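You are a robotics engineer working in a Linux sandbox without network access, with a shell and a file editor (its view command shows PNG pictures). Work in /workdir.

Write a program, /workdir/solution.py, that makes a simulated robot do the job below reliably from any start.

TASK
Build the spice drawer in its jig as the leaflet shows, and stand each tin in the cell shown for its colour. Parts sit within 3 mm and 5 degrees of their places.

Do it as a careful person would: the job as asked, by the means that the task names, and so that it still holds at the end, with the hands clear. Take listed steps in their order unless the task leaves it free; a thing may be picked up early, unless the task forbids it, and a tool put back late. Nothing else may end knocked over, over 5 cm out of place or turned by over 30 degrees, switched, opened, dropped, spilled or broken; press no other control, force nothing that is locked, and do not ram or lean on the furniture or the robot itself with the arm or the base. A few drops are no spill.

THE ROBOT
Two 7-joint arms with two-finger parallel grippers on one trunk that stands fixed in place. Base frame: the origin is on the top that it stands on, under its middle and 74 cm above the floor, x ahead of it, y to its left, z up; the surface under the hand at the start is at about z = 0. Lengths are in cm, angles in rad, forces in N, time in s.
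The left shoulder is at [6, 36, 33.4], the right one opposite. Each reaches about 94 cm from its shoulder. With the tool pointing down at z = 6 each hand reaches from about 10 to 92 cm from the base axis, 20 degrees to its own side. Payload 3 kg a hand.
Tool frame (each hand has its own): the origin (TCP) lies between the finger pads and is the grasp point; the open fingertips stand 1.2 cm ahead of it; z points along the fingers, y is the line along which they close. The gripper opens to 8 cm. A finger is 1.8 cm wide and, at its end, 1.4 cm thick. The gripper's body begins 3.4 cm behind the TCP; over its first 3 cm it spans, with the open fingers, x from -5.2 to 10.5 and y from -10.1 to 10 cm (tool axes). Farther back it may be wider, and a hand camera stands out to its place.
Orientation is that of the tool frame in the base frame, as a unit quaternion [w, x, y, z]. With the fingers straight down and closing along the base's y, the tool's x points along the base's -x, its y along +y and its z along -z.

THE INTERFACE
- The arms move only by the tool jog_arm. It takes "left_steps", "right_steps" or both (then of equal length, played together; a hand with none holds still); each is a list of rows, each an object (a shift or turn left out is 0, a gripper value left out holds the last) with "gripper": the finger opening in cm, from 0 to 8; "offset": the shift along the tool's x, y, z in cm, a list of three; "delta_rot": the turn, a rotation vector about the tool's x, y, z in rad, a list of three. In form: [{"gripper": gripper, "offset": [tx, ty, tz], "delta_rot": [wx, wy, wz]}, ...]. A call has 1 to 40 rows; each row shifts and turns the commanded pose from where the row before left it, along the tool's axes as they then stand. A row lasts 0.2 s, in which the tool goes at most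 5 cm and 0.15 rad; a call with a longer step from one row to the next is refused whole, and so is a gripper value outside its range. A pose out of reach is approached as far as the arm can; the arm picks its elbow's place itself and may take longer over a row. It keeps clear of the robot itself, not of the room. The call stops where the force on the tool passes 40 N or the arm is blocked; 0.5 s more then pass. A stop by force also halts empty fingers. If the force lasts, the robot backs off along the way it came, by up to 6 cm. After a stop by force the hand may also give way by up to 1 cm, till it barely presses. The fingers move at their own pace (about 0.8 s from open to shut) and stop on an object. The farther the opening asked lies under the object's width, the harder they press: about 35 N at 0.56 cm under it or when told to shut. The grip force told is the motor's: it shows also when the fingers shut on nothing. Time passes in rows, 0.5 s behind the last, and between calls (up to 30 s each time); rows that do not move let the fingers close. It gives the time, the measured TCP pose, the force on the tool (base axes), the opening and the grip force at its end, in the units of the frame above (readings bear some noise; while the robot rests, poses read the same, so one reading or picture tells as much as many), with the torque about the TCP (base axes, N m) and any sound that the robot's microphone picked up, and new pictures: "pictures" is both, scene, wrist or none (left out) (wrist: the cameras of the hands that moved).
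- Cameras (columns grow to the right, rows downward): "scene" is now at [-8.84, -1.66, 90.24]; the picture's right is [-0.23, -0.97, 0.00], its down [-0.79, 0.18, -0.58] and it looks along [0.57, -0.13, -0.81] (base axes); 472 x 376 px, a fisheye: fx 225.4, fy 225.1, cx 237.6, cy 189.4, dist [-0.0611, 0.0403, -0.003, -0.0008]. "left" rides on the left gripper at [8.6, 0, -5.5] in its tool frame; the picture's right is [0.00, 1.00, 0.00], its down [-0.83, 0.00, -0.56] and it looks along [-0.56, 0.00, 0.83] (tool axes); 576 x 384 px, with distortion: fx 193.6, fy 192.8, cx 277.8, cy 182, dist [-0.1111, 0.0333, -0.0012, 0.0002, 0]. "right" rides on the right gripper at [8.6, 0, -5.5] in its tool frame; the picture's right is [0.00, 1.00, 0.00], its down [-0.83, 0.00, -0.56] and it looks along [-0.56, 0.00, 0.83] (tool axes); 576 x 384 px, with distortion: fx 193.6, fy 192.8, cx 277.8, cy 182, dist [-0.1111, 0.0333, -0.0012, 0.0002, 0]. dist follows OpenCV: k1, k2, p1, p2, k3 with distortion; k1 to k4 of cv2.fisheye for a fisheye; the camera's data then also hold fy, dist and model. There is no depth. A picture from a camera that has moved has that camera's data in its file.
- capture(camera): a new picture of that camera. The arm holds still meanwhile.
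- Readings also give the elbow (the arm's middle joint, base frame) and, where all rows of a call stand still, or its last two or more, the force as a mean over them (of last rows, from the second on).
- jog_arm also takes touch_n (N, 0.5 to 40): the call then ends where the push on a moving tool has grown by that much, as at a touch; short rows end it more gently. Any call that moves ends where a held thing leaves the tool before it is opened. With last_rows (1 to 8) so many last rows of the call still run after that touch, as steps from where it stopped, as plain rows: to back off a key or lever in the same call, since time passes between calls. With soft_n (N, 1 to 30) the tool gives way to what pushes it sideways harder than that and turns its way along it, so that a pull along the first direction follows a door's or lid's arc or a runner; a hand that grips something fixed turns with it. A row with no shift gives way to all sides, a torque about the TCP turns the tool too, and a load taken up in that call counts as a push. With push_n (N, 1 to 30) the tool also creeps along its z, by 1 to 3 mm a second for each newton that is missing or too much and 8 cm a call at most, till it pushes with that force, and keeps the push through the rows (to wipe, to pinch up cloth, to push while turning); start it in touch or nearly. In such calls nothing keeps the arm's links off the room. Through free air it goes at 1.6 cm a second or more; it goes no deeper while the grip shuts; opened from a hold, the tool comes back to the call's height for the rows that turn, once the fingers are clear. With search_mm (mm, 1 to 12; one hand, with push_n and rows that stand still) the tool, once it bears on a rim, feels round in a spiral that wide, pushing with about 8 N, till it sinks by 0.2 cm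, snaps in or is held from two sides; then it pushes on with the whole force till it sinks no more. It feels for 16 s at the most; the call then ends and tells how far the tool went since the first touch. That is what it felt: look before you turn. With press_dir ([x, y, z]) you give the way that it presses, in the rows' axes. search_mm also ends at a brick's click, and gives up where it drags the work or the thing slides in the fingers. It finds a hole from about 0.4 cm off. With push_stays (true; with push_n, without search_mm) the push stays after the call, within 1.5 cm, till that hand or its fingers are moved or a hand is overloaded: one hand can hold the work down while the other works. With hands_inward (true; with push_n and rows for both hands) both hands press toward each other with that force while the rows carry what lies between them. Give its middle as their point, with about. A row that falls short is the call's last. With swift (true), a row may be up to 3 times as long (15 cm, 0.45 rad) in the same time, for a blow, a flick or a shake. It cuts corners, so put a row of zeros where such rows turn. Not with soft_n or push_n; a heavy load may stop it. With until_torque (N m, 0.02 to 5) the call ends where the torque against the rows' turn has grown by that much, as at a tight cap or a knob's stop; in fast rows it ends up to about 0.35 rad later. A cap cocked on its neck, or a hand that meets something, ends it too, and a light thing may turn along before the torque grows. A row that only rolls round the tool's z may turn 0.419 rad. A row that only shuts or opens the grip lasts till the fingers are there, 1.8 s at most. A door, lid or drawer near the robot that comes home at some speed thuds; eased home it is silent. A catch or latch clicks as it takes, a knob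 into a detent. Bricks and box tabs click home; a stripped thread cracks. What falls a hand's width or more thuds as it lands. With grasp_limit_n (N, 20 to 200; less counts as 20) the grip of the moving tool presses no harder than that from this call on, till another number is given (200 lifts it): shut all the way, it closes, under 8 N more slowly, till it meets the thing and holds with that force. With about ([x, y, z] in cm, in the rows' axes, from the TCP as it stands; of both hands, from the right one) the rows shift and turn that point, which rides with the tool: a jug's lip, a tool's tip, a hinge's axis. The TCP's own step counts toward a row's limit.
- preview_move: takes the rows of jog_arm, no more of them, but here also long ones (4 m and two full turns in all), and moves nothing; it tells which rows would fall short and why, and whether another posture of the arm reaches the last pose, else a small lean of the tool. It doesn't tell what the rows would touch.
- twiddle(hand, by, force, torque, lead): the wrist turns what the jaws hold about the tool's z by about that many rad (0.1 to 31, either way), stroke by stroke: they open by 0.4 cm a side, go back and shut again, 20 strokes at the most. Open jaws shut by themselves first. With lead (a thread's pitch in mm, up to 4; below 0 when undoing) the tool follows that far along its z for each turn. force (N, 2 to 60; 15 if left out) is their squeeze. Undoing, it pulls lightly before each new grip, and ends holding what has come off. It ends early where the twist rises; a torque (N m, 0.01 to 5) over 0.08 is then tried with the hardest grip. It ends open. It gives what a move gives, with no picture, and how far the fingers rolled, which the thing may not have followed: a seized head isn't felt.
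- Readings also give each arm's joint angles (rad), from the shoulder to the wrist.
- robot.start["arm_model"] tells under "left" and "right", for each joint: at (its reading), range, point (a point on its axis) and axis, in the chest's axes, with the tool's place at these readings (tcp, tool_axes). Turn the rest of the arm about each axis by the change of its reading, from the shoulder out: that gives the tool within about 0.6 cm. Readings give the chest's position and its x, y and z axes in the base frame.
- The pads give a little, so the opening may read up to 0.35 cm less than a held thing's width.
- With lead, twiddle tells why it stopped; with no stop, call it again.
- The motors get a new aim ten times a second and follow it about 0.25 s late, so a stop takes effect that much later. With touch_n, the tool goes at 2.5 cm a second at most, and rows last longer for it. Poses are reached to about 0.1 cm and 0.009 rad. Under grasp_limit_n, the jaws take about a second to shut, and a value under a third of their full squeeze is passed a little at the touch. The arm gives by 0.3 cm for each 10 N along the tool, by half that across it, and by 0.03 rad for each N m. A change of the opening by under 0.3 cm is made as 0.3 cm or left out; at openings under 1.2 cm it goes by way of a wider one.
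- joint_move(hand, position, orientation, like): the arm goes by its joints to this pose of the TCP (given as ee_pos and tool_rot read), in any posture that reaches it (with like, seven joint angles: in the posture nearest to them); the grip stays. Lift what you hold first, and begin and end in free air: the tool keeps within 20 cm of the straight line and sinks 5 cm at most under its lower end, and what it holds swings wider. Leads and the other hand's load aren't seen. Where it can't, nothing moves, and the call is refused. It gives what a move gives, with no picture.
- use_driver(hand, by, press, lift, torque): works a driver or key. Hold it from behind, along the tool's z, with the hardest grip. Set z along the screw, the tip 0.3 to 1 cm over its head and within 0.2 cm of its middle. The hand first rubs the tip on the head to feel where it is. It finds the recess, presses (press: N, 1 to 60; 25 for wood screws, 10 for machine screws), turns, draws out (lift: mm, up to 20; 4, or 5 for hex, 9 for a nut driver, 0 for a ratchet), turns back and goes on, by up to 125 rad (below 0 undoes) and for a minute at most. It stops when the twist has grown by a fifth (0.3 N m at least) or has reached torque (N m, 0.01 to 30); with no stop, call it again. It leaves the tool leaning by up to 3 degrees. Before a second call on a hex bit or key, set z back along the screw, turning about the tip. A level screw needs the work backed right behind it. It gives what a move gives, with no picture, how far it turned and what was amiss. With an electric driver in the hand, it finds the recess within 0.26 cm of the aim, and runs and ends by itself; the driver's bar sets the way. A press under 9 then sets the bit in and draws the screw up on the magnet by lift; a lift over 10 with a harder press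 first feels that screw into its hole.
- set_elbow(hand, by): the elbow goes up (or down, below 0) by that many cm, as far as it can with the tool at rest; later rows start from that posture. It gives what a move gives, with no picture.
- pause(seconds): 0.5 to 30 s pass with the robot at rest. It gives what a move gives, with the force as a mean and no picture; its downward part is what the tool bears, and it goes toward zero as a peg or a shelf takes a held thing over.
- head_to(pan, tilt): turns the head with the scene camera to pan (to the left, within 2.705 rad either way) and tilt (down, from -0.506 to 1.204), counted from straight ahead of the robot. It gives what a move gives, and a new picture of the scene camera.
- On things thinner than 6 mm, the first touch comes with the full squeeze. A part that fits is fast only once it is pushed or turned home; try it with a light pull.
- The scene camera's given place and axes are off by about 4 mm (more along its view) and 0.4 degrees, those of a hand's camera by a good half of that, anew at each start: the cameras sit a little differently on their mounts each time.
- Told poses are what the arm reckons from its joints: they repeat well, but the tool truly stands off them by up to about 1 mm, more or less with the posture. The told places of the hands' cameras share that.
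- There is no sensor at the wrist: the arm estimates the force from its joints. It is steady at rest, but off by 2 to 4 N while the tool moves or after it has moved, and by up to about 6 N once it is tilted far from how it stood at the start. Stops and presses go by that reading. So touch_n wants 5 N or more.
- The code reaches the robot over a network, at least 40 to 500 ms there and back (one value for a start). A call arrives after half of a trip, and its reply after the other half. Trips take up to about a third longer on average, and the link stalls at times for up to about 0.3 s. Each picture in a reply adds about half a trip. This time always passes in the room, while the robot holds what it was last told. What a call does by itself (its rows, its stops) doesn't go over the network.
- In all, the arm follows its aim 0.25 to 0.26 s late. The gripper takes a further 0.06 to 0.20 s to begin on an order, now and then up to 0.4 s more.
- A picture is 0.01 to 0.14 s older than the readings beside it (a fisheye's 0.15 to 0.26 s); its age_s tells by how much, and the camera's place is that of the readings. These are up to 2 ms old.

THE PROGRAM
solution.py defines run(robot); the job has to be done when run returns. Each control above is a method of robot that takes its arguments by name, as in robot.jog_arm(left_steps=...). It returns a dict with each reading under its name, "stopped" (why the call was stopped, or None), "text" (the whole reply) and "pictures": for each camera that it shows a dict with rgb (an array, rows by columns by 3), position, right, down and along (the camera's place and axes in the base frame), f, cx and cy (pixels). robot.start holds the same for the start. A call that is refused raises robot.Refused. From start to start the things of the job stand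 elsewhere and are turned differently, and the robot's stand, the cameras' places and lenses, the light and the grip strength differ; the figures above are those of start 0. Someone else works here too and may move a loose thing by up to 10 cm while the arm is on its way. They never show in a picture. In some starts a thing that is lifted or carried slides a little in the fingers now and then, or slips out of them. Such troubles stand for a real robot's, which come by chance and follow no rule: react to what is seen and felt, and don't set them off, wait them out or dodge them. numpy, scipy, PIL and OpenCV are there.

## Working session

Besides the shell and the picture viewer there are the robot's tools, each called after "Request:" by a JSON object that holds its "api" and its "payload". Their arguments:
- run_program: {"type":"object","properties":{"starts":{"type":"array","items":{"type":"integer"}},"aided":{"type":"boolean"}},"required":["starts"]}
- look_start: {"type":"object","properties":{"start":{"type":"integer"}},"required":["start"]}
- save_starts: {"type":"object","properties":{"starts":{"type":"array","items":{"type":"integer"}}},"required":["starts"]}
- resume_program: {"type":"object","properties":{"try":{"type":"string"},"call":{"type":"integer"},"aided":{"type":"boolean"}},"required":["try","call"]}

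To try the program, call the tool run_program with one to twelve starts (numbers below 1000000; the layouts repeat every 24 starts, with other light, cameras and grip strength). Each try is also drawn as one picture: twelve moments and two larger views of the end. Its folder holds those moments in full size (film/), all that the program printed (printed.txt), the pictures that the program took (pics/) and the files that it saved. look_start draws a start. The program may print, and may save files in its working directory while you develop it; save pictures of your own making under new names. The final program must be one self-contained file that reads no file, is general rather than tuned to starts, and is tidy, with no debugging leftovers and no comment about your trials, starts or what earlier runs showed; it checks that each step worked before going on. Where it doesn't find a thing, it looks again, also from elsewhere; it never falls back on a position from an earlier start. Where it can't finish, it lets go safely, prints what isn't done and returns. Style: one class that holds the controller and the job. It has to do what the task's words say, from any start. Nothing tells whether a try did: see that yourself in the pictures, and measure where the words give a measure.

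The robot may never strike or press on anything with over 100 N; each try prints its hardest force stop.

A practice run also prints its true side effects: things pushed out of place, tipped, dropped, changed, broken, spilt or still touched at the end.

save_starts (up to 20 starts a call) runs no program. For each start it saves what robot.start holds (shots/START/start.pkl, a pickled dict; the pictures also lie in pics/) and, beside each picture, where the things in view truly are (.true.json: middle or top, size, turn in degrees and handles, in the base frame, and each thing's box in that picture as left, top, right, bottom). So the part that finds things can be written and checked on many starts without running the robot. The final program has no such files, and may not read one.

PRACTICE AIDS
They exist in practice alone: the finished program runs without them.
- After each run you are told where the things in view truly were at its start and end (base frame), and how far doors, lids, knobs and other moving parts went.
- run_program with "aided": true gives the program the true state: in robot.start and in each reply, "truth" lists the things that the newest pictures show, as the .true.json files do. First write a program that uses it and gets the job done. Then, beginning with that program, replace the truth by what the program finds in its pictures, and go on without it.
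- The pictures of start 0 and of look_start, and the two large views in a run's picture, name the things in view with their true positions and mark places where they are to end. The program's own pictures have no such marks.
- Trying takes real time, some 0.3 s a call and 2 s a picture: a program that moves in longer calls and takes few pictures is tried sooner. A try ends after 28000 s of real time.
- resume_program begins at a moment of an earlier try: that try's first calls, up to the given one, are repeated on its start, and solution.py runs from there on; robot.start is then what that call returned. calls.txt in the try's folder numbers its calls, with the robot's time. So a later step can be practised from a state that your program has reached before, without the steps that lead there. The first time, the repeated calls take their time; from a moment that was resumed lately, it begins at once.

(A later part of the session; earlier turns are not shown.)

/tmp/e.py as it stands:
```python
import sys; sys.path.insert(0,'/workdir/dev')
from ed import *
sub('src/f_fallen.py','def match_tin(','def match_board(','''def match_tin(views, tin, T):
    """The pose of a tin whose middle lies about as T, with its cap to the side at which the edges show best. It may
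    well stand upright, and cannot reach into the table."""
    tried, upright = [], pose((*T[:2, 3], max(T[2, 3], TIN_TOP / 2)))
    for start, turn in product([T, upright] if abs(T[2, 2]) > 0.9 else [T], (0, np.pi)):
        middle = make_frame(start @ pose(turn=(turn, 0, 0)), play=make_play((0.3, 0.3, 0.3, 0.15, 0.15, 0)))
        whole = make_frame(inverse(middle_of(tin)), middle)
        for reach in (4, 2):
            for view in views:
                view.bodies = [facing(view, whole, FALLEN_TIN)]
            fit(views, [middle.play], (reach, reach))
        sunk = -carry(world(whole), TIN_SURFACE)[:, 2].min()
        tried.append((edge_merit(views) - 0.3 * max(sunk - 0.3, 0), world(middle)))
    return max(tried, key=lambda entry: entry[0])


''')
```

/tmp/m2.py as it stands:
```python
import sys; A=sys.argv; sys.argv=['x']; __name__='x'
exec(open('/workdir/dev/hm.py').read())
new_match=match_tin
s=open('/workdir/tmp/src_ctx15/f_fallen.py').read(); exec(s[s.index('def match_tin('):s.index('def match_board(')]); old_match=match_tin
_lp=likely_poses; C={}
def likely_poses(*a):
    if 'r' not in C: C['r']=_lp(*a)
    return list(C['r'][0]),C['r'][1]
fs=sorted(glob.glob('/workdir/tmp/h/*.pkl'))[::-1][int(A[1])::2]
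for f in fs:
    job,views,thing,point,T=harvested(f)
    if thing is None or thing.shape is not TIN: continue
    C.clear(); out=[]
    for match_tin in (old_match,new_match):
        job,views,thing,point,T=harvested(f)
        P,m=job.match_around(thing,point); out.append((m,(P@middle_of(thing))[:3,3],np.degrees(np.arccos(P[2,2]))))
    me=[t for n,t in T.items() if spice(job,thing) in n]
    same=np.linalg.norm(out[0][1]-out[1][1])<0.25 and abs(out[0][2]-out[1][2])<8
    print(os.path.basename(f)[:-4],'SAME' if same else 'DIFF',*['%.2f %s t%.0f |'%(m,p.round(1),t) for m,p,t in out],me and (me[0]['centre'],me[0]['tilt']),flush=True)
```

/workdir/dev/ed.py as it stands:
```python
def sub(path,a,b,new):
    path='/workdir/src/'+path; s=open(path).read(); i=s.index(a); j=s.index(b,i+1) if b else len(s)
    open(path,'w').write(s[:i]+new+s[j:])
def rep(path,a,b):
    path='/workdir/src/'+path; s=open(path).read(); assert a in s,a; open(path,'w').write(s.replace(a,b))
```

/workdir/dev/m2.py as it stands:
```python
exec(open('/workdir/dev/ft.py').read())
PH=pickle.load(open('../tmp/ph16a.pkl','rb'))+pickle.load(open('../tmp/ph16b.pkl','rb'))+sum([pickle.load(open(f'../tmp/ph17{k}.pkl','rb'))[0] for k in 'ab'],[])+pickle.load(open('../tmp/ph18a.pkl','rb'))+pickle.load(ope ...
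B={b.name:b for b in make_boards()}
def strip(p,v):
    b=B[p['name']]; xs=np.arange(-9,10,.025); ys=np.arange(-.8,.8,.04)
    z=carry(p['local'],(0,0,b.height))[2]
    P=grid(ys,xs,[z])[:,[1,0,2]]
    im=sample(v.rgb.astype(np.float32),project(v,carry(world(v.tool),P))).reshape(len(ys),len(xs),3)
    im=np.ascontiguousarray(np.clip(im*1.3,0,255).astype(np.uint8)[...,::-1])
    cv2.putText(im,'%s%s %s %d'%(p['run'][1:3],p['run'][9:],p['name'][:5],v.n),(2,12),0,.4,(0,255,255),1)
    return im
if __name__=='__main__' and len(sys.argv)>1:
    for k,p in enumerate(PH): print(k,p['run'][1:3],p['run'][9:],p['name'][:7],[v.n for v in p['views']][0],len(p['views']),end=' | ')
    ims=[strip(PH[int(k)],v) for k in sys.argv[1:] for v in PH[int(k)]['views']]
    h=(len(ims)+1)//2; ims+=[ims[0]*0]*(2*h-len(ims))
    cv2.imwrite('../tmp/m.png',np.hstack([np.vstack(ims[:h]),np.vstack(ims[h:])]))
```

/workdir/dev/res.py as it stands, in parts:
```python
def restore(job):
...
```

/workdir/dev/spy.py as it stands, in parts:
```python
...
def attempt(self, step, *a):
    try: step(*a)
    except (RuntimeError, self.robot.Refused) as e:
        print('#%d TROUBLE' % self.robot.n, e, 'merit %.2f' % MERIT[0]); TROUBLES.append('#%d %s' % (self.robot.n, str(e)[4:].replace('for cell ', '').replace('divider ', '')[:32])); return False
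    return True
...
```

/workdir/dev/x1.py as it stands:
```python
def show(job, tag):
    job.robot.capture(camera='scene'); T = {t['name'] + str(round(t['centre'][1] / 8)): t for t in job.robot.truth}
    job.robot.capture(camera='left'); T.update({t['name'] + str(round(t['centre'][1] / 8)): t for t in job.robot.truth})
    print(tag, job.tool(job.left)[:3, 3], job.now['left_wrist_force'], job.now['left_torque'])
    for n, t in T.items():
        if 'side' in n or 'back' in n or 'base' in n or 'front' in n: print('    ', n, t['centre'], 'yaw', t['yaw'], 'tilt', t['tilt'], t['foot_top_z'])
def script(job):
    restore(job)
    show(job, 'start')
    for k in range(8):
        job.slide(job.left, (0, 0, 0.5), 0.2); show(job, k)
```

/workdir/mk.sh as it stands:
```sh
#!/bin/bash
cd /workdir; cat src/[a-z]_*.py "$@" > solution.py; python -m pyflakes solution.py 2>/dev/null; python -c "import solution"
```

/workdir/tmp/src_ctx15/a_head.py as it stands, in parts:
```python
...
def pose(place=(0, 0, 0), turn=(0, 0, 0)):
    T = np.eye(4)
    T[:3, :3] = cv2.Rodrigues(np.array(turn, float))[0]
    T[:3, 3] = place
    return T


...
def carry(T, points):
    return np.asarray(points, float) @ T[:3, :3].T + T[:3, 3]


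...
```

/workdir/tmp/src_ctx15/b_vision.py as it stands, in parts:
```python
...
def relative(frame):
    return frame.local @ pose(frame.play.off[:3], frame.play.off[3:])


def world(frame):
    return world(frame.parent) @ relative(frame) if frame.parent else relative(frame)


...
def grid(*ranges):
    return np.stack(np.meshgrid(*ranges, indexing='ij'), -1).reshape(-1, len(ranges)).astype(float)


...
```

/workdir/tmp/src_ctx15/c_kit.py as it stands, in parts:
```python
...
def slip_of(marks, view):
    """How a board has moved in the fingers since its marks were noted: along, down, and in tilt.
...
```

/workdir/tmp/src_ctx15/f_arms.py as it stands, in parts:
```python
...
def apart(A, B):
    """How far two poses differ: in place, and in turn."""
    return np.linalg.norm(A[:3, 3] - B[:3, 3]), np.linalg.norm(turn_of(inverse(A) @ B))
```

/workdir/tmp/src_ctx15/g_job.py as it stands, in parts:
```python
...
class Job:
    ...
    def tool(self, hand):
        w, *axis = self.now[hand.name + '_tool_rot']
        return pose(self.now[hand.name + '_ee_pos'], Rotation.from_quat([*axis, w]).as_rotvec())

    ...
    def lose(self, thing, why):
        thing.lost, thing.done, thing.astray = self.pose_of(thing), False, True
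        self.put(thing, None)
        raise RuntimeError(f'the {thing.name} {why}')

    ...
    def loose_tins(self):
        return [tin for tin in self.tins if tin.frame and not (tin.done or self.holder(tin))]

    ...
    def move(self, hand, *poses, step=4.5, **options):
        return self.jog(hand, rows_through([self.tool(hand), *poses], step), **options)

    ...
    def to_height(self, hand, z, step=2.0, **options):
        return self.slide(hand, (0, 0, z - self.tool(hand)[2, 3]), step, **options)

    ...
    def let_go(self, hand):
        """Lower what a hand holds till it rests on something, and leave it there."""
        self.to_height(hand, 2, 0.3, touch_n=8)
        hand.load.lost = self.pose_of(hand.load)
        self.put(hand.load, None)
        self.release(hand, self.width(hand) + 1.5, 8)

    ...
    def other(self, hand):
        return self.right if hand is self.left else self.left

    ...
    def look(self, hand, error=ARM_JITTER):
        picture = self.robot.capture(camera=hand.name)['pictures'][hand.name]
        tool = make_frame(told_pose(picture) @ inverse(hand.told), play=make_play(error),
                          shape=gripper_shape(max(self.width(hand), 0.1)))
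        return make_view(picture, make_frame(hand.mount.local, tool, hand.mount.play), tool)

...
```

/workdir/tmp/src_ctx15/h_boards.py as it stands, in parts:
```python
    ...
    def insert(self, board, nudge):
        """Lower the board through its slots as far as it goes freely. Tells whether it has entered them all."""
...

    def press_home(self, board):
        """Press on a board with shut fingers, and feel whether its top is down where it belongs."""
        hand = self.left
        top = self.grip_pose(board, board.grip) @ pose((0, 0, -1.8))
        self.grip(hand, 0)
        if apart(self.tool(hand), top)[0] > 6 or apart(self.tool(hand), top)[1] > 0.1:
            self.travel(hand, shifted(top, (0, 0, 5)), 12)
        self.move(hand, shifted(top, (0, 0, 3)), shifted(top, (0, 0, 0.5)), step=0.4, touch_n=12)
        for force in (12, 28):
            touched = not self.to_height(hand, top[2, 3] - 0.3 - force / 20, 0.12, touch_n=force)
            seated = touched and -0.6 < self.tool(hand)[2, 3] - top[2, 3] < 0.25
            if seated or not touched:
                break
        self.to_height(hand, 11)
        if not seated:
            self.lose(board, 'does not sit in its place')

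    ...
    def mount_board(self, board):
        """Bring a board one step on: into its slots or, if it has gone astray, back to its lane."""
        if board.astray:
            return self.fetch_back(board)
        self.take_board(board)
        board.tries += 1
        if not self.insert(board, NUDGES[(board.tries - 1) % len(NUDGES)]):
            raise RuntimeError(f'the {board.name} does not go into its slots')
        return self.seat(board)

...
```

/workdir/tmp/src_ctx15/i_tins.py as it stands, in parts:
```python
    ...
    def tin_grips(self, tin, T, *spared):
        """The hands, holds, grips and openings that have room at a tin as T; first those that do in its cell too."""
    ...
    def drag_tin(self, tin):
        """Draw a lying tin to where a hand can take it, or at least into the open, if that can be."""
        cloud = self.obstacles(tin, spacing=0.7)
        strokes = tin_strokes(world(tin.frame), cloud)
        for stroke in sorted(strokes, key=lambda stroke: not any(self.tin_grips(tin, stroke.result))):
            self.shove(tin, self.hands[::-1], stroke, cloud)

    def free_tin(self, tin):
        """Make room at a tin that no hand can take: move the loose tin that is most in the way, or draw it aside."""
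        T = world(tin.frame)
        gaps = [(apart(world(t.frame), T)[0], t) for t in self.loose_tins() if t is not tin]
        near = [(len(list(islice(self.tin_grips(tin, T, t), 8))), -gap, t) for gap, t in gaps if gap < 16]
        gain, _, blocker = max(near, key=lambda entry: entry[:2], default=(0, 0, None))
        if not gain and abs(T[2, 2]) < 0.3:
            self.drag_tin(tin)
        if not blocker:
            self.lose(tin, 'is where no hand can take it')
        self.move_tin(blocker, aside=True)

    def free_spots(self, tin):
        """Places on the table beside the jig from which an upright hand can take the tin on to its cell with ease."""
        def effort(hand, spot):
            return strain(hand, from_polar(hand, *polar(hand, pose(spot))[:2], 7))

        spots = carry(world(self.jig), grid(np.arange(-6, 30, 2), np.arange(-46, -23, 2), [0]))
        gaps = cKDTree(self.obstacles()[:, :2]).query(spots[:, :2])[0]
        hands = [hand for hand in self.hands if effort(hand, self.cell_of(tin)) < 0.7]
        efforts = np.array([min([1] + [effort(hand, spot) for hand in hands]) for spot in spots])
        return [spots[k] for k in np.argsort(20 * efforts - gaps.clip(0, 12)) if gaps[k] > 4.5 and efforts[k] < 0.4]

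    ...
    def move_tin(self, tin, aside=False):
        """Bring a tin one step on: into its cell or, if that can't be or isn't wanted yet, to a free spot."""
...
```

```bash
cd /workdir; export OMP_NUM_THREADS=1 OPENBLAS_NUM_THREADS=1; pkill -f m2.py; sed -i "s|'src/f_fallen.py'|'f_fallen.py'|" /tmp/e.py; python /tmp/e.py
cat > /tmp/e2.py <<'E'
import sys; sys.path.insert(0,'/workdir/dev')
from ed import *
rep('h_boards.py','''    def press_home(self, board):''','''    def ease_out(self, board):
        """Draw the held board out of its slots. It is levelled first, or it would jam and take other boards along."""
        hand, start = self.left, self.tool(self.left)
        ends = carry(relative(board.frame), grid((-board.half, board.half), [0], [0])) * (1, 0, 0)
        for force in (7, 9, 12):
            tilt = slip_of(board.marks, self.look(hand))[2]
            high = max(ends, key=lambda end: end[0] * tilt)
            self.move(hand, start @ pose(high, (0, -1.1 * tilt, 0)) @ pose(-high), step=0.1, touch_n=10)
            if self.to_height(hand, 14, 0.3, touch_n=force):
                return
        self.move(hand, start, step=0.1, touch_n=10)
        self.let_go(hand)

    def press_home(self, board):''')
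rep('h_boards.py','''            raise RuntimeError(f'the {board.name} does not go into its slots')''','''            self.ease_out(board)
            raise RuntimeError(f'the {board.name} does not go into its slots')''')
E
python /tmp/e2.py
(python /tmp/m2.py 0 > tmp/m2_0.txt 2>&1 &) ; (python /tmp/m2.py 1 > tmp/m2_1.txt 2>&1 &); sleep 500; cat tmp/m2_?.txt | grep -c SAME;  cat tmp/m2_?.txt | grep -v SAME
```

```text
47
061_start132_382 DIFF 0.59 [ 42.  -39.5   2.7] t174 | 0.70 [ 41.9 -39.4   3.4] t0 | []
058_start116_362 DIFF 0.67 [  2.7 -23.6   2.9] t113 | 0.59 [  2.8 -23.7   2. ] t94 | []
034_start76_1222 DIFF 0.34 [56.2 -8.5  3.3] t52 | 0.33 [56.5 -8.6  3.5] t66 | []
034_start76_1164 DIFF 0.32 [59.3  9.4  3.3] t60 | 0.29 [58.9  9.2  3.2] t112 | []
```

```bash
cd /workdir; cat > /tmp/e3.py <<'E'
import sys; sys.path.insert(0,'/workdir/dev')
from ed import *
sub('i_tins.py','    def free_tin(','    def free_spots(','''    def free_tin(self, tin):
        """Make room at a tin that no hand can take: move the loose tin that is most in the way, or draw it aside."""
        def grips_without(*others):
            return len(list(islice(self.tin_grips(tin, T, *others), 8)))

        def gap(other):
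            return apart(world(other.frame), T)[0]

        T = world(tin.frame)
        near = sorted((other for other in self.loose_tins() if other is not tin and gap(other) < 16), key=gap)
        blocker, present = max(near, key=grips_without, default=None), grips_without()
        if grips_without(blocker) == present and abs(T[2, 2]) < 0.3:
            self.drag_tin(tin)
        if grips_without(*near) == present:
            self.lose(tin, 'is where no hand can take it')
        self.move_tin(blocker, aside=True)

''')
E
python /tmp/e3.py; for r in 061_start133 061_start135 061_start137 060_start122; do grep -n -B3 -A3 "passed 40\|passed the\|force on the tool pass" runs/$r/trace.txt | cut -c1-200 | head -24; echo; done; grep -h STOP runs/06[01]*/trace.txt | sed 's/.*hand): //' | cut -c1-40 | sort | uniq -c
```

```text
24-  #113 STOP stopped in row 10 (left hand): the force on the tool changed by as much as was asked; the commanded pose now l [38.52, -18.22, 7.24] [1.4, 0.4, 1.1]
25-  #114 seated right side  t 191.5
26-#118 == back racked [37.44 25.89  0.6 ] [-0.02  0.02 -0.03  0.82  0.   -0.3 ] share 0.97 
27:  #121 STOP stopped in row 1 (left hand): the force on the tool passed its limit at 40 N (the readings are from after the  [37.42, 25.82, 5.13] [0.6, 1.4, 0.2]
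28-  #122 held 1 [ 0.04 -0.02 -0.  ] mnt [ 0.1  -0.   -0.01] jig [-0.04  0.13  0.05 -0.09 -0.08  0.28] sh 0.00 tcp [37.42 25.82  5.13]
29-  #128 held 2 [0.04 0.   0.05] mnt [ 0.1   0.   -0.01] jig [ 0.02 -0.03 -0.04  0.09 -0.09 -0.03] sh 0.98 tcp [47.46 -2.88 11.86] miss [-0.08 -0.01  6.51  0.29  0.3   0.69]
30-  #130 held 3 [0.03 0.   0.07] mnt [ 0.1   0.   -0.01] jig [ 0.02 -0.03 -0.04  0.11 -0.13 -0.05] sh 0.98 tcp [47.5  -2.88 10.81] miss [-0.04 -0.02  5.48 -0.64  0.3  -0.22]
--
53-#201 TROUBLE the rear long divider does not go into its slots merit 0.49
54-  #206 STOP stopped in row 37 (left hand): the force on the tool changed by as much as was asked; the commanded pose now l [37.51, 29.63, 4.01] [0.0, -1.4, 0.9]
55-  #208 PUT BACK [37.53 29.48  0.6 ] 
56:  #213 STOP stopped in row 7 (left hand): the force on the tool passed its limit at 40 N (the readings are from after the  [38.59, 12.14, 7.25] [1.2, 0.0, 0.1]
57-  #214 seated left side  t 378.2
58-  #219 STOP stopped in row 10 (left hand): the force on the tool changed by as much as was asked; the commanded pose now l [38.59, -18.47, 7.25] [0.1, -0.6, 0.9]
59-  #220 seated right side  t 389.1

57-  #213 held 3 [-0.04  0.1   0.04] mnt [ 0.08 -0.    0.01] jig [ 0.13 -0.   -0.    0.24 -0.01 -0.06] sh 0.95 tcp [35.32 -3.18  9.32] miss [ 0.06  0.01  5.6   0.66 -0.01  0.23]
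58-  #215 ENTER front long divider 6.0 [0 0] True [1.7, 0.8, 2.0]
59-  #216 INSERT front long divider (0, 0) True
60:  #221 STOP stopped in row 7 (left hand): the force on the tool passed its limit at 40 N (the readings are from after the  [35.51, -3.06, 5.61] [0.6, -0.8, 1.3]
61-  #222 seated front long divider  t 401.3
62-#226 == short divider 1 racked [45.98 37.07  0.69] [ 0.   -0.01 -0.01  0.19  0.   -0.05] share 0.89 
63-  #230 held 1 [ 0.01 -0.04 -0.  ] mnt [ 0.1   0.   -0.01] jig [ 0.13 -0.   -0.    0.24 -0.01 -0.06] sh 0.00 tcp [48.18 37.03  3.7 ]

43-  #193 STOP stopped in row 9 (left hand): the force on the tool changed by as much as was asked; the commanded pose now li [36.54, -3.09, 5.66] [-1.6, 0.3, 2.0]
44-  #194 seated rear long divider  t 299.1
45-#198 == front long divider racked [32.71 33.24  0.62] [-0.03  0.02 -0.   -0.18 -0.    0.07] share 0.86 
46:  #201 STOP stopped in row 1 (left hand): the force on the tool passed its limit at 40 N (the readings are from after the  [39.22, 33.24, 3.63] [-1.8, 0.4, -0.2]
47-#208 == front long divider racked [36.8  33.26  0.61] [-0.03  0.04 -0.01  1.04 -0.    0.14] share 0.81 
48-  #212 held 1 [-0.02  0.02  0.  ] mnt [0.01 0.   0.  ] jig [ 0.03  0.05 -0.06  0.18 -0.14 -0.17] sh 0.00 tcp [36.84 33.25  3.67]
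49-  #218 held 2 [-0.02  0.04 -0.08] mnt [0.02 0.   0.  ] jig [-0.    0.01 -0.02  0.01 -0.21 -0.2 ] sh 0.95 tcp [30.41 -3.12 10.04] miss [-0.18  0.13  6.26 -0.05  0.61  0.21]
--
103-#361 TROUBLE the short divider 4 does not go into its slots merit 0.00
104-  #366 STOP stopped in row 37 (left hand): the force on the tool changed by as much as was asked; the commanded pose now l [38.78, 40.65, 3.64] [-0.2, 0.8, 1.9]
105-  #368 PUT BACK [36.59 40.61  0.61] 
106:  #373 STOP stopped in row 7 (left hand): the force on the tool passed its limit at 40 N (the readings are from after the  [42.78, -3.06, 7.28] [-0.6, 0.5, 0.4]
107-  #374 seated back  t 604.9
108-  #379 STOP stopped in row 10 (left hand): the force on the tool changed by as much as was asked; the commanded pose now l [36.53, -3.12, 5.68] [-1.2, -0.9, 2.1]
109-  #380 seated rear long divider  t 613.9

32-  #145 held 3 [ 0.06  0.02 -0.24] mnt [-0.07 -0.   -0.01] jig [-0.21  0.01 -0.02  0.2  -0.03  0.02] sh 0.98 tcp [47.5   7.18 10.98] miss [-0.   -0.02  5.57 -0.12 -0.61  0.15]
33-  #147 ENTER back 6.0 [0 0] True [-0.5, -0.6, -2.4]
34-  #148 INSERT back (0, 0) True
35:  #153 STOP stopped in row 9 (left hand): the force on the tool passed its limit at 40 N (the readings are from after the  [47.37, 7.09, 7.25] [-1.4, -1.0, 0.2]
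36-  #154 seated back  t 261.9
37-#158 == rear long divider racked [37.45 39.68  0.64] [-0.06 -0.   -0.    0.59 -0.   -0.06] share 0.90 
38-  #162 held 1 [ 0.06 -0.01 -0.01] mnt [-0.06 -0.   -0.01] jig [-0.21  0.01 -0.02  0.2  -0.03  0.02] sh 0.00 tcp [37.45 39.58  3.65]

    516 the force on the tool changed by as much
      6 the force on the tool passed its limit a
      9 the held thing left the tool; the comman
```

```bash
cd /workdir; sleep 560; cat tmp/m2_?.txt | grep -c SAME;  cat tmp/m2_?.txt | grep -v SAME; pgrep -f m2.py | wc -l
```

```text
101
061_start132_382 DIFF 0.59 [ 42.  -39.5   2.7] t174 | 0.70 [ 41.9 -39.4   3.4] t0 | []
058_start116_362 DIFF 0.67 [  2.7 -23.6   2.9] t113 | 0.59 [  2.8 -23.7   2. ] t94 | []
034_start76_1222 DIFF 0.34 [56.2 -8.5  3.3] t52 | 0.33 [56.5 -8.6  3.5] t66 | []
034_start76_1164 DIFF 0.32 [59.3  9.4  3.3] t60 | 0.29 [58.9  9.2  3.2] t112 | []
2
```

```bash
cd /workdir; cat > dev/x2.py <<'E'
def script(job):
    restore(job)
    board = job.left.load
    job.ease_out(board); show(job, 'out')
    for _ in range(6):
        if not board.done: job.attempt(job.locate if not board.frame else job.mount_board, board)
    show(job, 'end')
E
./mk.sh dev/spy.py dev/res.py dev/x1.py dev/x2.py
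```

```text
(no output)
```

Request:
{"api": "resume_program", "payload": {"try": "061_start134", "call": 138, "aided": true}}

```text
start 134: the program ran to its end; ended at 311 s after 50 calls; force stops 0; side effects: none; picture: runs/064_start134/film.png
truly, at the start (base frame, cm): drawer side middle [37.1, 18.5, 3.2], turned 0.0 degrees; drawer side middle [37.1, 22.2, 3.2], turned 0.0 degrees; drawer back middle [37.5, 25.9, 3.2], turned 0.0 degrees; long divider middle [37.5, 29.6, 2.4], turned 0.0 degrees; long divider middle [37.5, 33.3, 2.4], turned 0.0 degrees; short divider middle [29.0, 37.0, 2.4], turned 0.0 degrees; short divider middle [29.0, 40.7, 2.4], turned 0.0 degrees; short divider middle [45.9, 37.0, 2.4], turned 0.0 degrees; short divider middle [45.9, 40.7, 2.4], turned 0.0 degrees; paprika tin middle [44.3, -50.6, 3.5], turned 136.0 degrees; sage tin middle [57.0, -29.0, 3.5], turned -116.0 degrees; turmeric tin middle [20.6, -41.0, 3.5], turned -89.0 degrees; pepper tin middle [35.2, -49.4, 3.5], turned -137.0 degrees; mace tin middle [35.4, -26.6, 3.5], turned -92.0 degrees; juniper tin middle [43.2, -29.1, 3.5], turned -40.0 degrees; salt tin middle [39.0, -38.7, 3.5], turned -51.0 degrees
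truly, at the end (base frame, cm): drawer side middle [39.7, 12.3, 3.4], turned 0.0 degrees; drawer side middle [39.6, -18.3, 3.4], turned 0.0 degrees; drawer back middle [47.6, -3.0, 3.4], turned -90.0 degrees; long divider middle [37.5, 29.6, 2.4], turned 0.0 degrees; long divider middle [37.5, 33.3, 2.4], turned 0.0 degrees; short divider middle [29.0, 37.0, 2.4], turned 0.0 degrees; short divider middle [29.0, 40.7, 2.4], turned 0.0 degrees; short divider middle [45.9, 37.0, 2.4], turned 0.0 degrees; short divider middle [45.9, 40.7, 2.4], turned 0.0 degrees; paprika tin middle [44.3, -50.6, 3.5], turned 136.0 degrees; sage tin middle [57.0, -29.0, 3.5], turned -116.0 degrees; turmeric tin middle [20.6, -41.0, 3.5], turned -89.0 degrees; pepper tin middle [35.2, -49.4, 3.5], turned -137.0 degrees; mace tin middle [35.4, -26.6, 3.5], turned -92.0 degrees; juniper tin middle [43.2, -29.1, 3.5], turned -40.0 degrees; salt tin middle [39.0, -38.7, 3.5], turned -51.0 degrees
END|3|0|cpu 6|
```

```bash
cd /workdir; cat runs/064_start134/trace.txt | cut -c1-190; cat tmp/m2_?.txt | grep -c SAME;  cat tmp/m2_?.txt | grep -v SAME; pgrep -f m2.py | wc -l
```

```text
restored /workdir/tmp/res/st_061_start134_139.pkl
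out [47.55 -3.21 14.08] [0.6, 0.0, -0.7] [0.01, 0.07, -0.34]
     drawer side2 [39.6, 12.3, 3.4] yaw 0.0 tilt 0 [0.8, 6.0]
     drawer side-2 [39.5, -18.3, 3.4] yaw 0.0 tilt 180 [0.8, 6.0]
     drawer back0 [47.6, -3.0, 12.1] yaw -90.0 tilt 0 [9.5, 14.7]
  #9 STOP stopped in row 38 (left hand): the force on the tool changed by as much as was asked; the commanded pose now l [37.67, 25.83, 5.18] [0.1, 0.7, 2.6]
  #11 PUT BACK [37.63 25.78  0.61] T drawer  [37.5, 25.8, 3.2] y0.0 t0 [0.6, 5.8]
  #16 STOP stopped in row 9 (left hand): the force on the tool changed by as much as was asked; the commanded pose now li [38.72, 12.16, 7.22] [1.8, 1.6, 0.5]
  #17 seated left side T drawer  [39.6, 12.3, 3.4] y0.0 t0 [0.8, 6.0] t 258.7
  #22 STOP stopped in row 10 (left hand): the force on the tool changed by as much as was asked; the commanded pose now l [38.69, -18.39, 7.23] [0.7, -0.6, 0.7]
  #23 seated right side T drawer  [39.5, -18.3, 3.4] y0.0 t180 [0.8, 6.0] t 269.4
#27 == back racked [37.61 25.77  0.62] [-0.01 -0.01  0.   -0.08 -0.    0.  ] share 0.99 T drawer  [37.5, 25.8, 3.2] y0.0 t0 [0.6, 5.8]
  #31 held 1 [-0.01 -0.02 -0.01] mnt [ 0.06  0.   -0.  ] jig [ 0.01 -0.09 -0.06  0.23 -0.08 -0.07] sh 0.00 tcp [37.63 25.8   5.24]
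  #37 held 2 [-0.01 -0.   -0.01] mnt [ 0.06  0.01 -0.01] jig [ 0.02 -0.05 -0.04  0.15 -0.04 -0.16] sh 0.98 tcp [47.63 -3.11 11.82] miss [-0.05  0.08  6.37  0.4   0.28 -0.02]
  #39 held 3 [-0.01  0.   -0.01] mnt [ 0.05  0.01 -0.01] jig [ 0.03 -0.05 -0.04  0.18 -0.04 -0.14] sh 0.98 tcp [47.57 -3.16 10.98] miss [ 0.    0.    5.55 -0.39 -0.01 -0.06]
  #41 ENTER back 6.0 [0 0] True [0.9, -0.1, -1.4]
  #42 INSERT back (0, 0) True
  #47 STOP stopped in row 10 (left hand): the force on the tool changed by as much as was asked; the commanded pose now l [47.79, -3.1, 7.21] [2.4, 0.9, 2.7]
  #48 seated back T drawer  [47.6, -3.0, 3.4] y-90.0 t0 [0.8, 6.0] t 310.6
end [47.71 -3.09 10.99] [1.6, -0.3, 0.8] [0.24, 0.34, -0.17]
     drawer side2 [39.7, 12.3, 3.4] yaw 0.0 tilt 0 [0.8, 6.0]
     drawer side-2 [39.6, -18.3, 3.4] yaw 0.0 tilt 180 [0.8, 6.0]
     drawer back0 [47.6, -3.0, 3.4] yaw -90.0 tilt 0 [0.8, 6.0]
121
061_start132_382 DIFF 0.59 [ 42.  -39.5   2.7] t174 | 0.70 [ 41.9 -39.4   3.4] t0 | []
058_start116_362 DIFF 0.67 [  2.7 -23.6   2.9] t113 | 0.59 [  2.8 -23.7   2. ] t94 | []
034_start76_1222 DIFF 0.34 [56.2 -8.5  3.3] t52 | 0.33 [56.5 -8.6  3.5] t66 | []
034_start76_1164 DIFF 0.32 [59.3  9.4  3.3] t60 | 0.29 [58.9  9.2  3.2] t112 | []
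2
```

```bash
cd /workdir; export OMP_NUM_THREADS=1; sed -n 203,206p runs/061_start130/calls.txt; python dev/snap.py 061_start130 205; cp tmp/st_061_start130_205.pkl tmp/res/; sed -i "s/or 'front' in n/or 'long' in n/" dev/x1.py; sed -i 's/    job.ease_out(board); show/    show(job, "in"); job.ease_out(board); show/' dev/x2.py; ./mk.sh dev/spy.py dev/res.py dev/x1.py dev/x2.py
```

```text
203 400.5 s capture
204 405.6 s jog_arm
205 405.9 s capture
206 412.3 s jog_armsaved 205
```

Request:
{"api": "resume_program", "payload": {"try": "061_start130", "call": 204, "aided": true}}

```text
start 130: the program ran to its end; ended at 517 s after 53 calls; force stops 0; side effects: none; picture: runs/065_start130/film.png
truly, at the start (base frame, cm): drawer side middle [37.1, 28.5, 3.2], turned 0.0 degrees; drawer side middle [37.1, 32.2, 3.2], turned 0.0 degrees; drawer back middle [37.5, 35.9, 3.2], turned 0.0 degrees; long divider middle [37.5, 39.6, 2.4], turned 0.0 degrees; long divider middle [37.5, 43.3, 2.4], turned 0.0 degrees; short divider middle [29.0, 47.0, 2.4], turned 0.0 degrees; short divider middle [29.0, 50.7, 2.4], turned 0.0 degrees; short divider middle [45.9, 47.0, 2.4], turned 0.0 degrees; short divider middle [45.9, 50.7, 2.4], turned 0.0 degrees; paprika tin middle [16.7, -5.0, 3.5], turned 65.0 degrees; sage tin middle [32.8, -18.0, 3.5], turned 70.0 degrees; turmeric tin middle [28.6, -28.0, 3.5], turned 130.0 degrees; pepper tin middle [54.1, -35.3, 3.5], turned 65.0 degrees; mace tin middle [40.3, -25.3, 3.5], turned -84.0 degrees; juniper tin middle [53.7, -25.1, 3.5], turned -30.0 degrees; salt tin middle [18.5, 9.1, 3.5], turned 61.0 degrees
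truly, at the end (base frame, cm): drawer side middle [39.7, 22.3, 3.4], turned 0.0 degrees; drawer side middle [39.5, -8.3, 3.4], turned 0.0 degrees; drawer back middle [47.6, 7.0, 3.4], turned -90.0 degrees; long divider middle [41.3, 7.0, 2.6], turned -90.0 degrees; long divider middle [37.5, 43.3, 2.4], turned 0.0 degrees; short divider middle [29.0, 47.0, 2.4], turned 0.0 degrees; short divider middle [29.0, 50.7, 2.4], turned 0.0 degrees; short divider middle [45.9, 47.0, 2.4], turned 0.0 degrees; short divider middle [45.9, 50.7, 2.4], turned 0.0 degrees; paprika tin middle [16.7, -5.0, 3.5], turned 65.0 degrees; sage tin middle [32.8, -18.0, 3.5], turned 70.0 degrees; turmeric tin middle [28.6, -28.0, 3.5], turned 130.0 degrees; pepper tin middle [54.1, -35.3, 3.5], turned 65.0 degrees; mace tin middle [40.3, -25.3, 3.5], turned -84.0 degrees; juniper tin middle [53.7, -25.1, 3.5], turned -30.0 degrees; salt tin middle [18.5, 9.1, 3.5], turned 61.0 degrees
END|4|0|cpu 6|
```

```bash
cd /workdir; cat runs/065_start130/trace.txt | cut -c1-170; cat tmp/m2_?.txt | grep -c SAME;  cat tmp/m2_?.txt | grep -v SAME; pgrep -f m2.py | wc -l
```

```text
restored /workdir/tmp/res/st_061_start130_205.pkl
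in [41.29  6.94  6.33] [-2.5, -0.6, 0.5] [0.3, -0.03, 0.17]
     drawer side3 [39.7, 22.4, 3.4] yaw 0.0 tilt 1 [0.8, 6.0]
     drawer side-1 [39.6, -8.3, 3.4] yaw 0.0 tilt 180 [0.8, 6.0]
     drawer back1 [47.6, 7.0, 3.4] yaw -90.0 tilt 0 [0.8, 6.0]
     long divider1 [41.3, 7.2, 5.2] yaw -90.0 tilt 10 [0.8, 9.5]
     long divider5 [37.5, 43.3, 2.4] yaw 0.0 tilt 0 [0.6, 4.2]
out [41.24  7.29 13.95] [1.4, 2.0, -1.8] [-0.09, 0.14, -0.01]
     drawer side3 [39.7, 22.3, 3.4] yaw 0.0 tilt 0 [0.8, 6.0]
     drawer side-1 [39.5, -8.2, 3.4] yaw 0.0 tilt 180 [0.8, 6.0]
     drawer back1 [47.6, 7.0, 3.4] yaw -90.0 tilt 0 [0.8, 6.0]
     long divider1 [41.3, 7.4, 12.7] yaw -90.0 tilt 2 [10.5, 15.0]
     long divider5 [37.5, 43.3, 2.4] yaw 0.0 tilt 0 [0.6, 4.2]
  #12 STOP stopped in row 39 (left hand): the force on the tool changed by as much as was asked; the commanded pose now l [37.53, 39.56, 3.62] [-1.1, 2.0, 0.7]
  #14 PUT BACK [37.61 39.54  0.64] T long di [37.5, 39.6, 2.4] y0.0 t0 [0.6, 4.2]
  #19 STOP stopped in row 10 (left hand): the force on the tool changed by as much as was asked; the commanded pose now l [38.54, 22.32, 7.22] [0.4, 0.5, 1.2]
  #20 seated left side T drawer  [39.7, 22.3, 3.4] y0.0 t0 [0.8, 6.0] t 450.0
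  #25 STOP stopped in row 11 (left hand): the force on the tool changed by as much as was asked; the commanded pose now l [38.39, -8.38, 7.23] [-0.2, 0.7, -0.5]
  #26 seated right side T drawer  [39.5, -8.2, 3.4] y0.0 t180 [0.8, 6.0] t 462.4
#30 == rear long divider racked [37.42 39.54  0.63] [-0.04  0.   -0.01 -0.32 -0.    0.1 ] share 0.92 T long di [37.5, 39.6, 2.4] y0.0 t0 [0.6, 4.2]
  #34 held 1 [ 0.   -0.   -0.05] mnt [ 0.04 -0.   -0.  ] jig [-0.07 -0.01 -0.01  0.13 -0.09 -0.17] sh 0.00 tcp [37.46 39.53  3.64]
  #40 held 2 [ 0.01 -0.   -0.12] mnt [ 0.03 -0.   -0.01] jig [-0.06 -0.03 -0.01  0.19 -0.09 -0.17] sh 0.97 tcp [41.03  6.94 10.18] miss [ 0.08 -0.19  6.35  0.27 -0.04 -0.
  #42 held 3 [ 0.01 -0.   -0.18] mnt [ 0.03 -0.   -0.  ] jig [-0.07 -0.03 -0.01  0.18 -0.09 -0.18] sh 0.97 tcp [41.26  7.04  9.42] miss [-0.03  0.01  5.61  0.22 -0.07 -0.
  #44 ENTER rear long divider 6.0 [0 0] True [-1.2, 1.4, 0.4]
  #45 INSERT rear long divider (0, 0) True
  #50 STOP stopped in row 10 (left hand): the force on the tool changed by as much as was asked; the commanded pose now l [41.19, 6.85, 5.61] [-1.6, 0.8, 0.5]
  #51 seated rear long divider T long di [41.3, 7.0, 2.6] y-90.0 t0 [0.8, 4.4] t 515.8
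end [41.11  6.85 11.01] [2.5, 2.0, -1.2] [-0.13, 0.29, 0.06]
     drawer side3 [39.7, 22.3, 3.4] yaw 0.0 tilt 0 [0.8, 6.0]
     drawer side-1 [39.5, -8.3, 3.4] yaw 0.0 tilt 180 [0.8, 6.0]
     drawer back1 [47.6, 7.0, 3.4] yaw -90.0 tilt 0 [0.8, 6.0]
     long divider1 [41.3, 7.0, 2.6] yaw -90.0 tilt 0 [0.8, 4.4]
     long divider5 [37.5, 43.3, 2.4] yaw 0.0 tilt 0 [0.6, 4.2]
183
061_start132_382 DIFF 0.59 [ 42.  -39.5   2.7] t174 | 0.70 [ 41.9 -39.4   3.4] t0 | []
058_start116_362 DIFF 0.67 [  2.7 -23.6   2.9] t113 | 0.59 [  2.8 -23.7   2. ] t94 | []
034_start76_1222 DIFF 0.34 [56.2 -8.5  3.3] t52 | 0.33 [56.5 -8.6  3.5] t66 | []
034_start76_1164 DIFF 0.32 [59.3  9.4  3.3] t60 | 0.29 [58.9  9.2  3.2] t112 | []
032_start75_432 DIFF 0.28 [48.7  9.4 10.2] t142 | 0.26 [48.9  9.3 10.3] t3 | []
0
```

```bash
cd /workdir; ./mk.sh dev/spy.py
```

```text
(no output)
```

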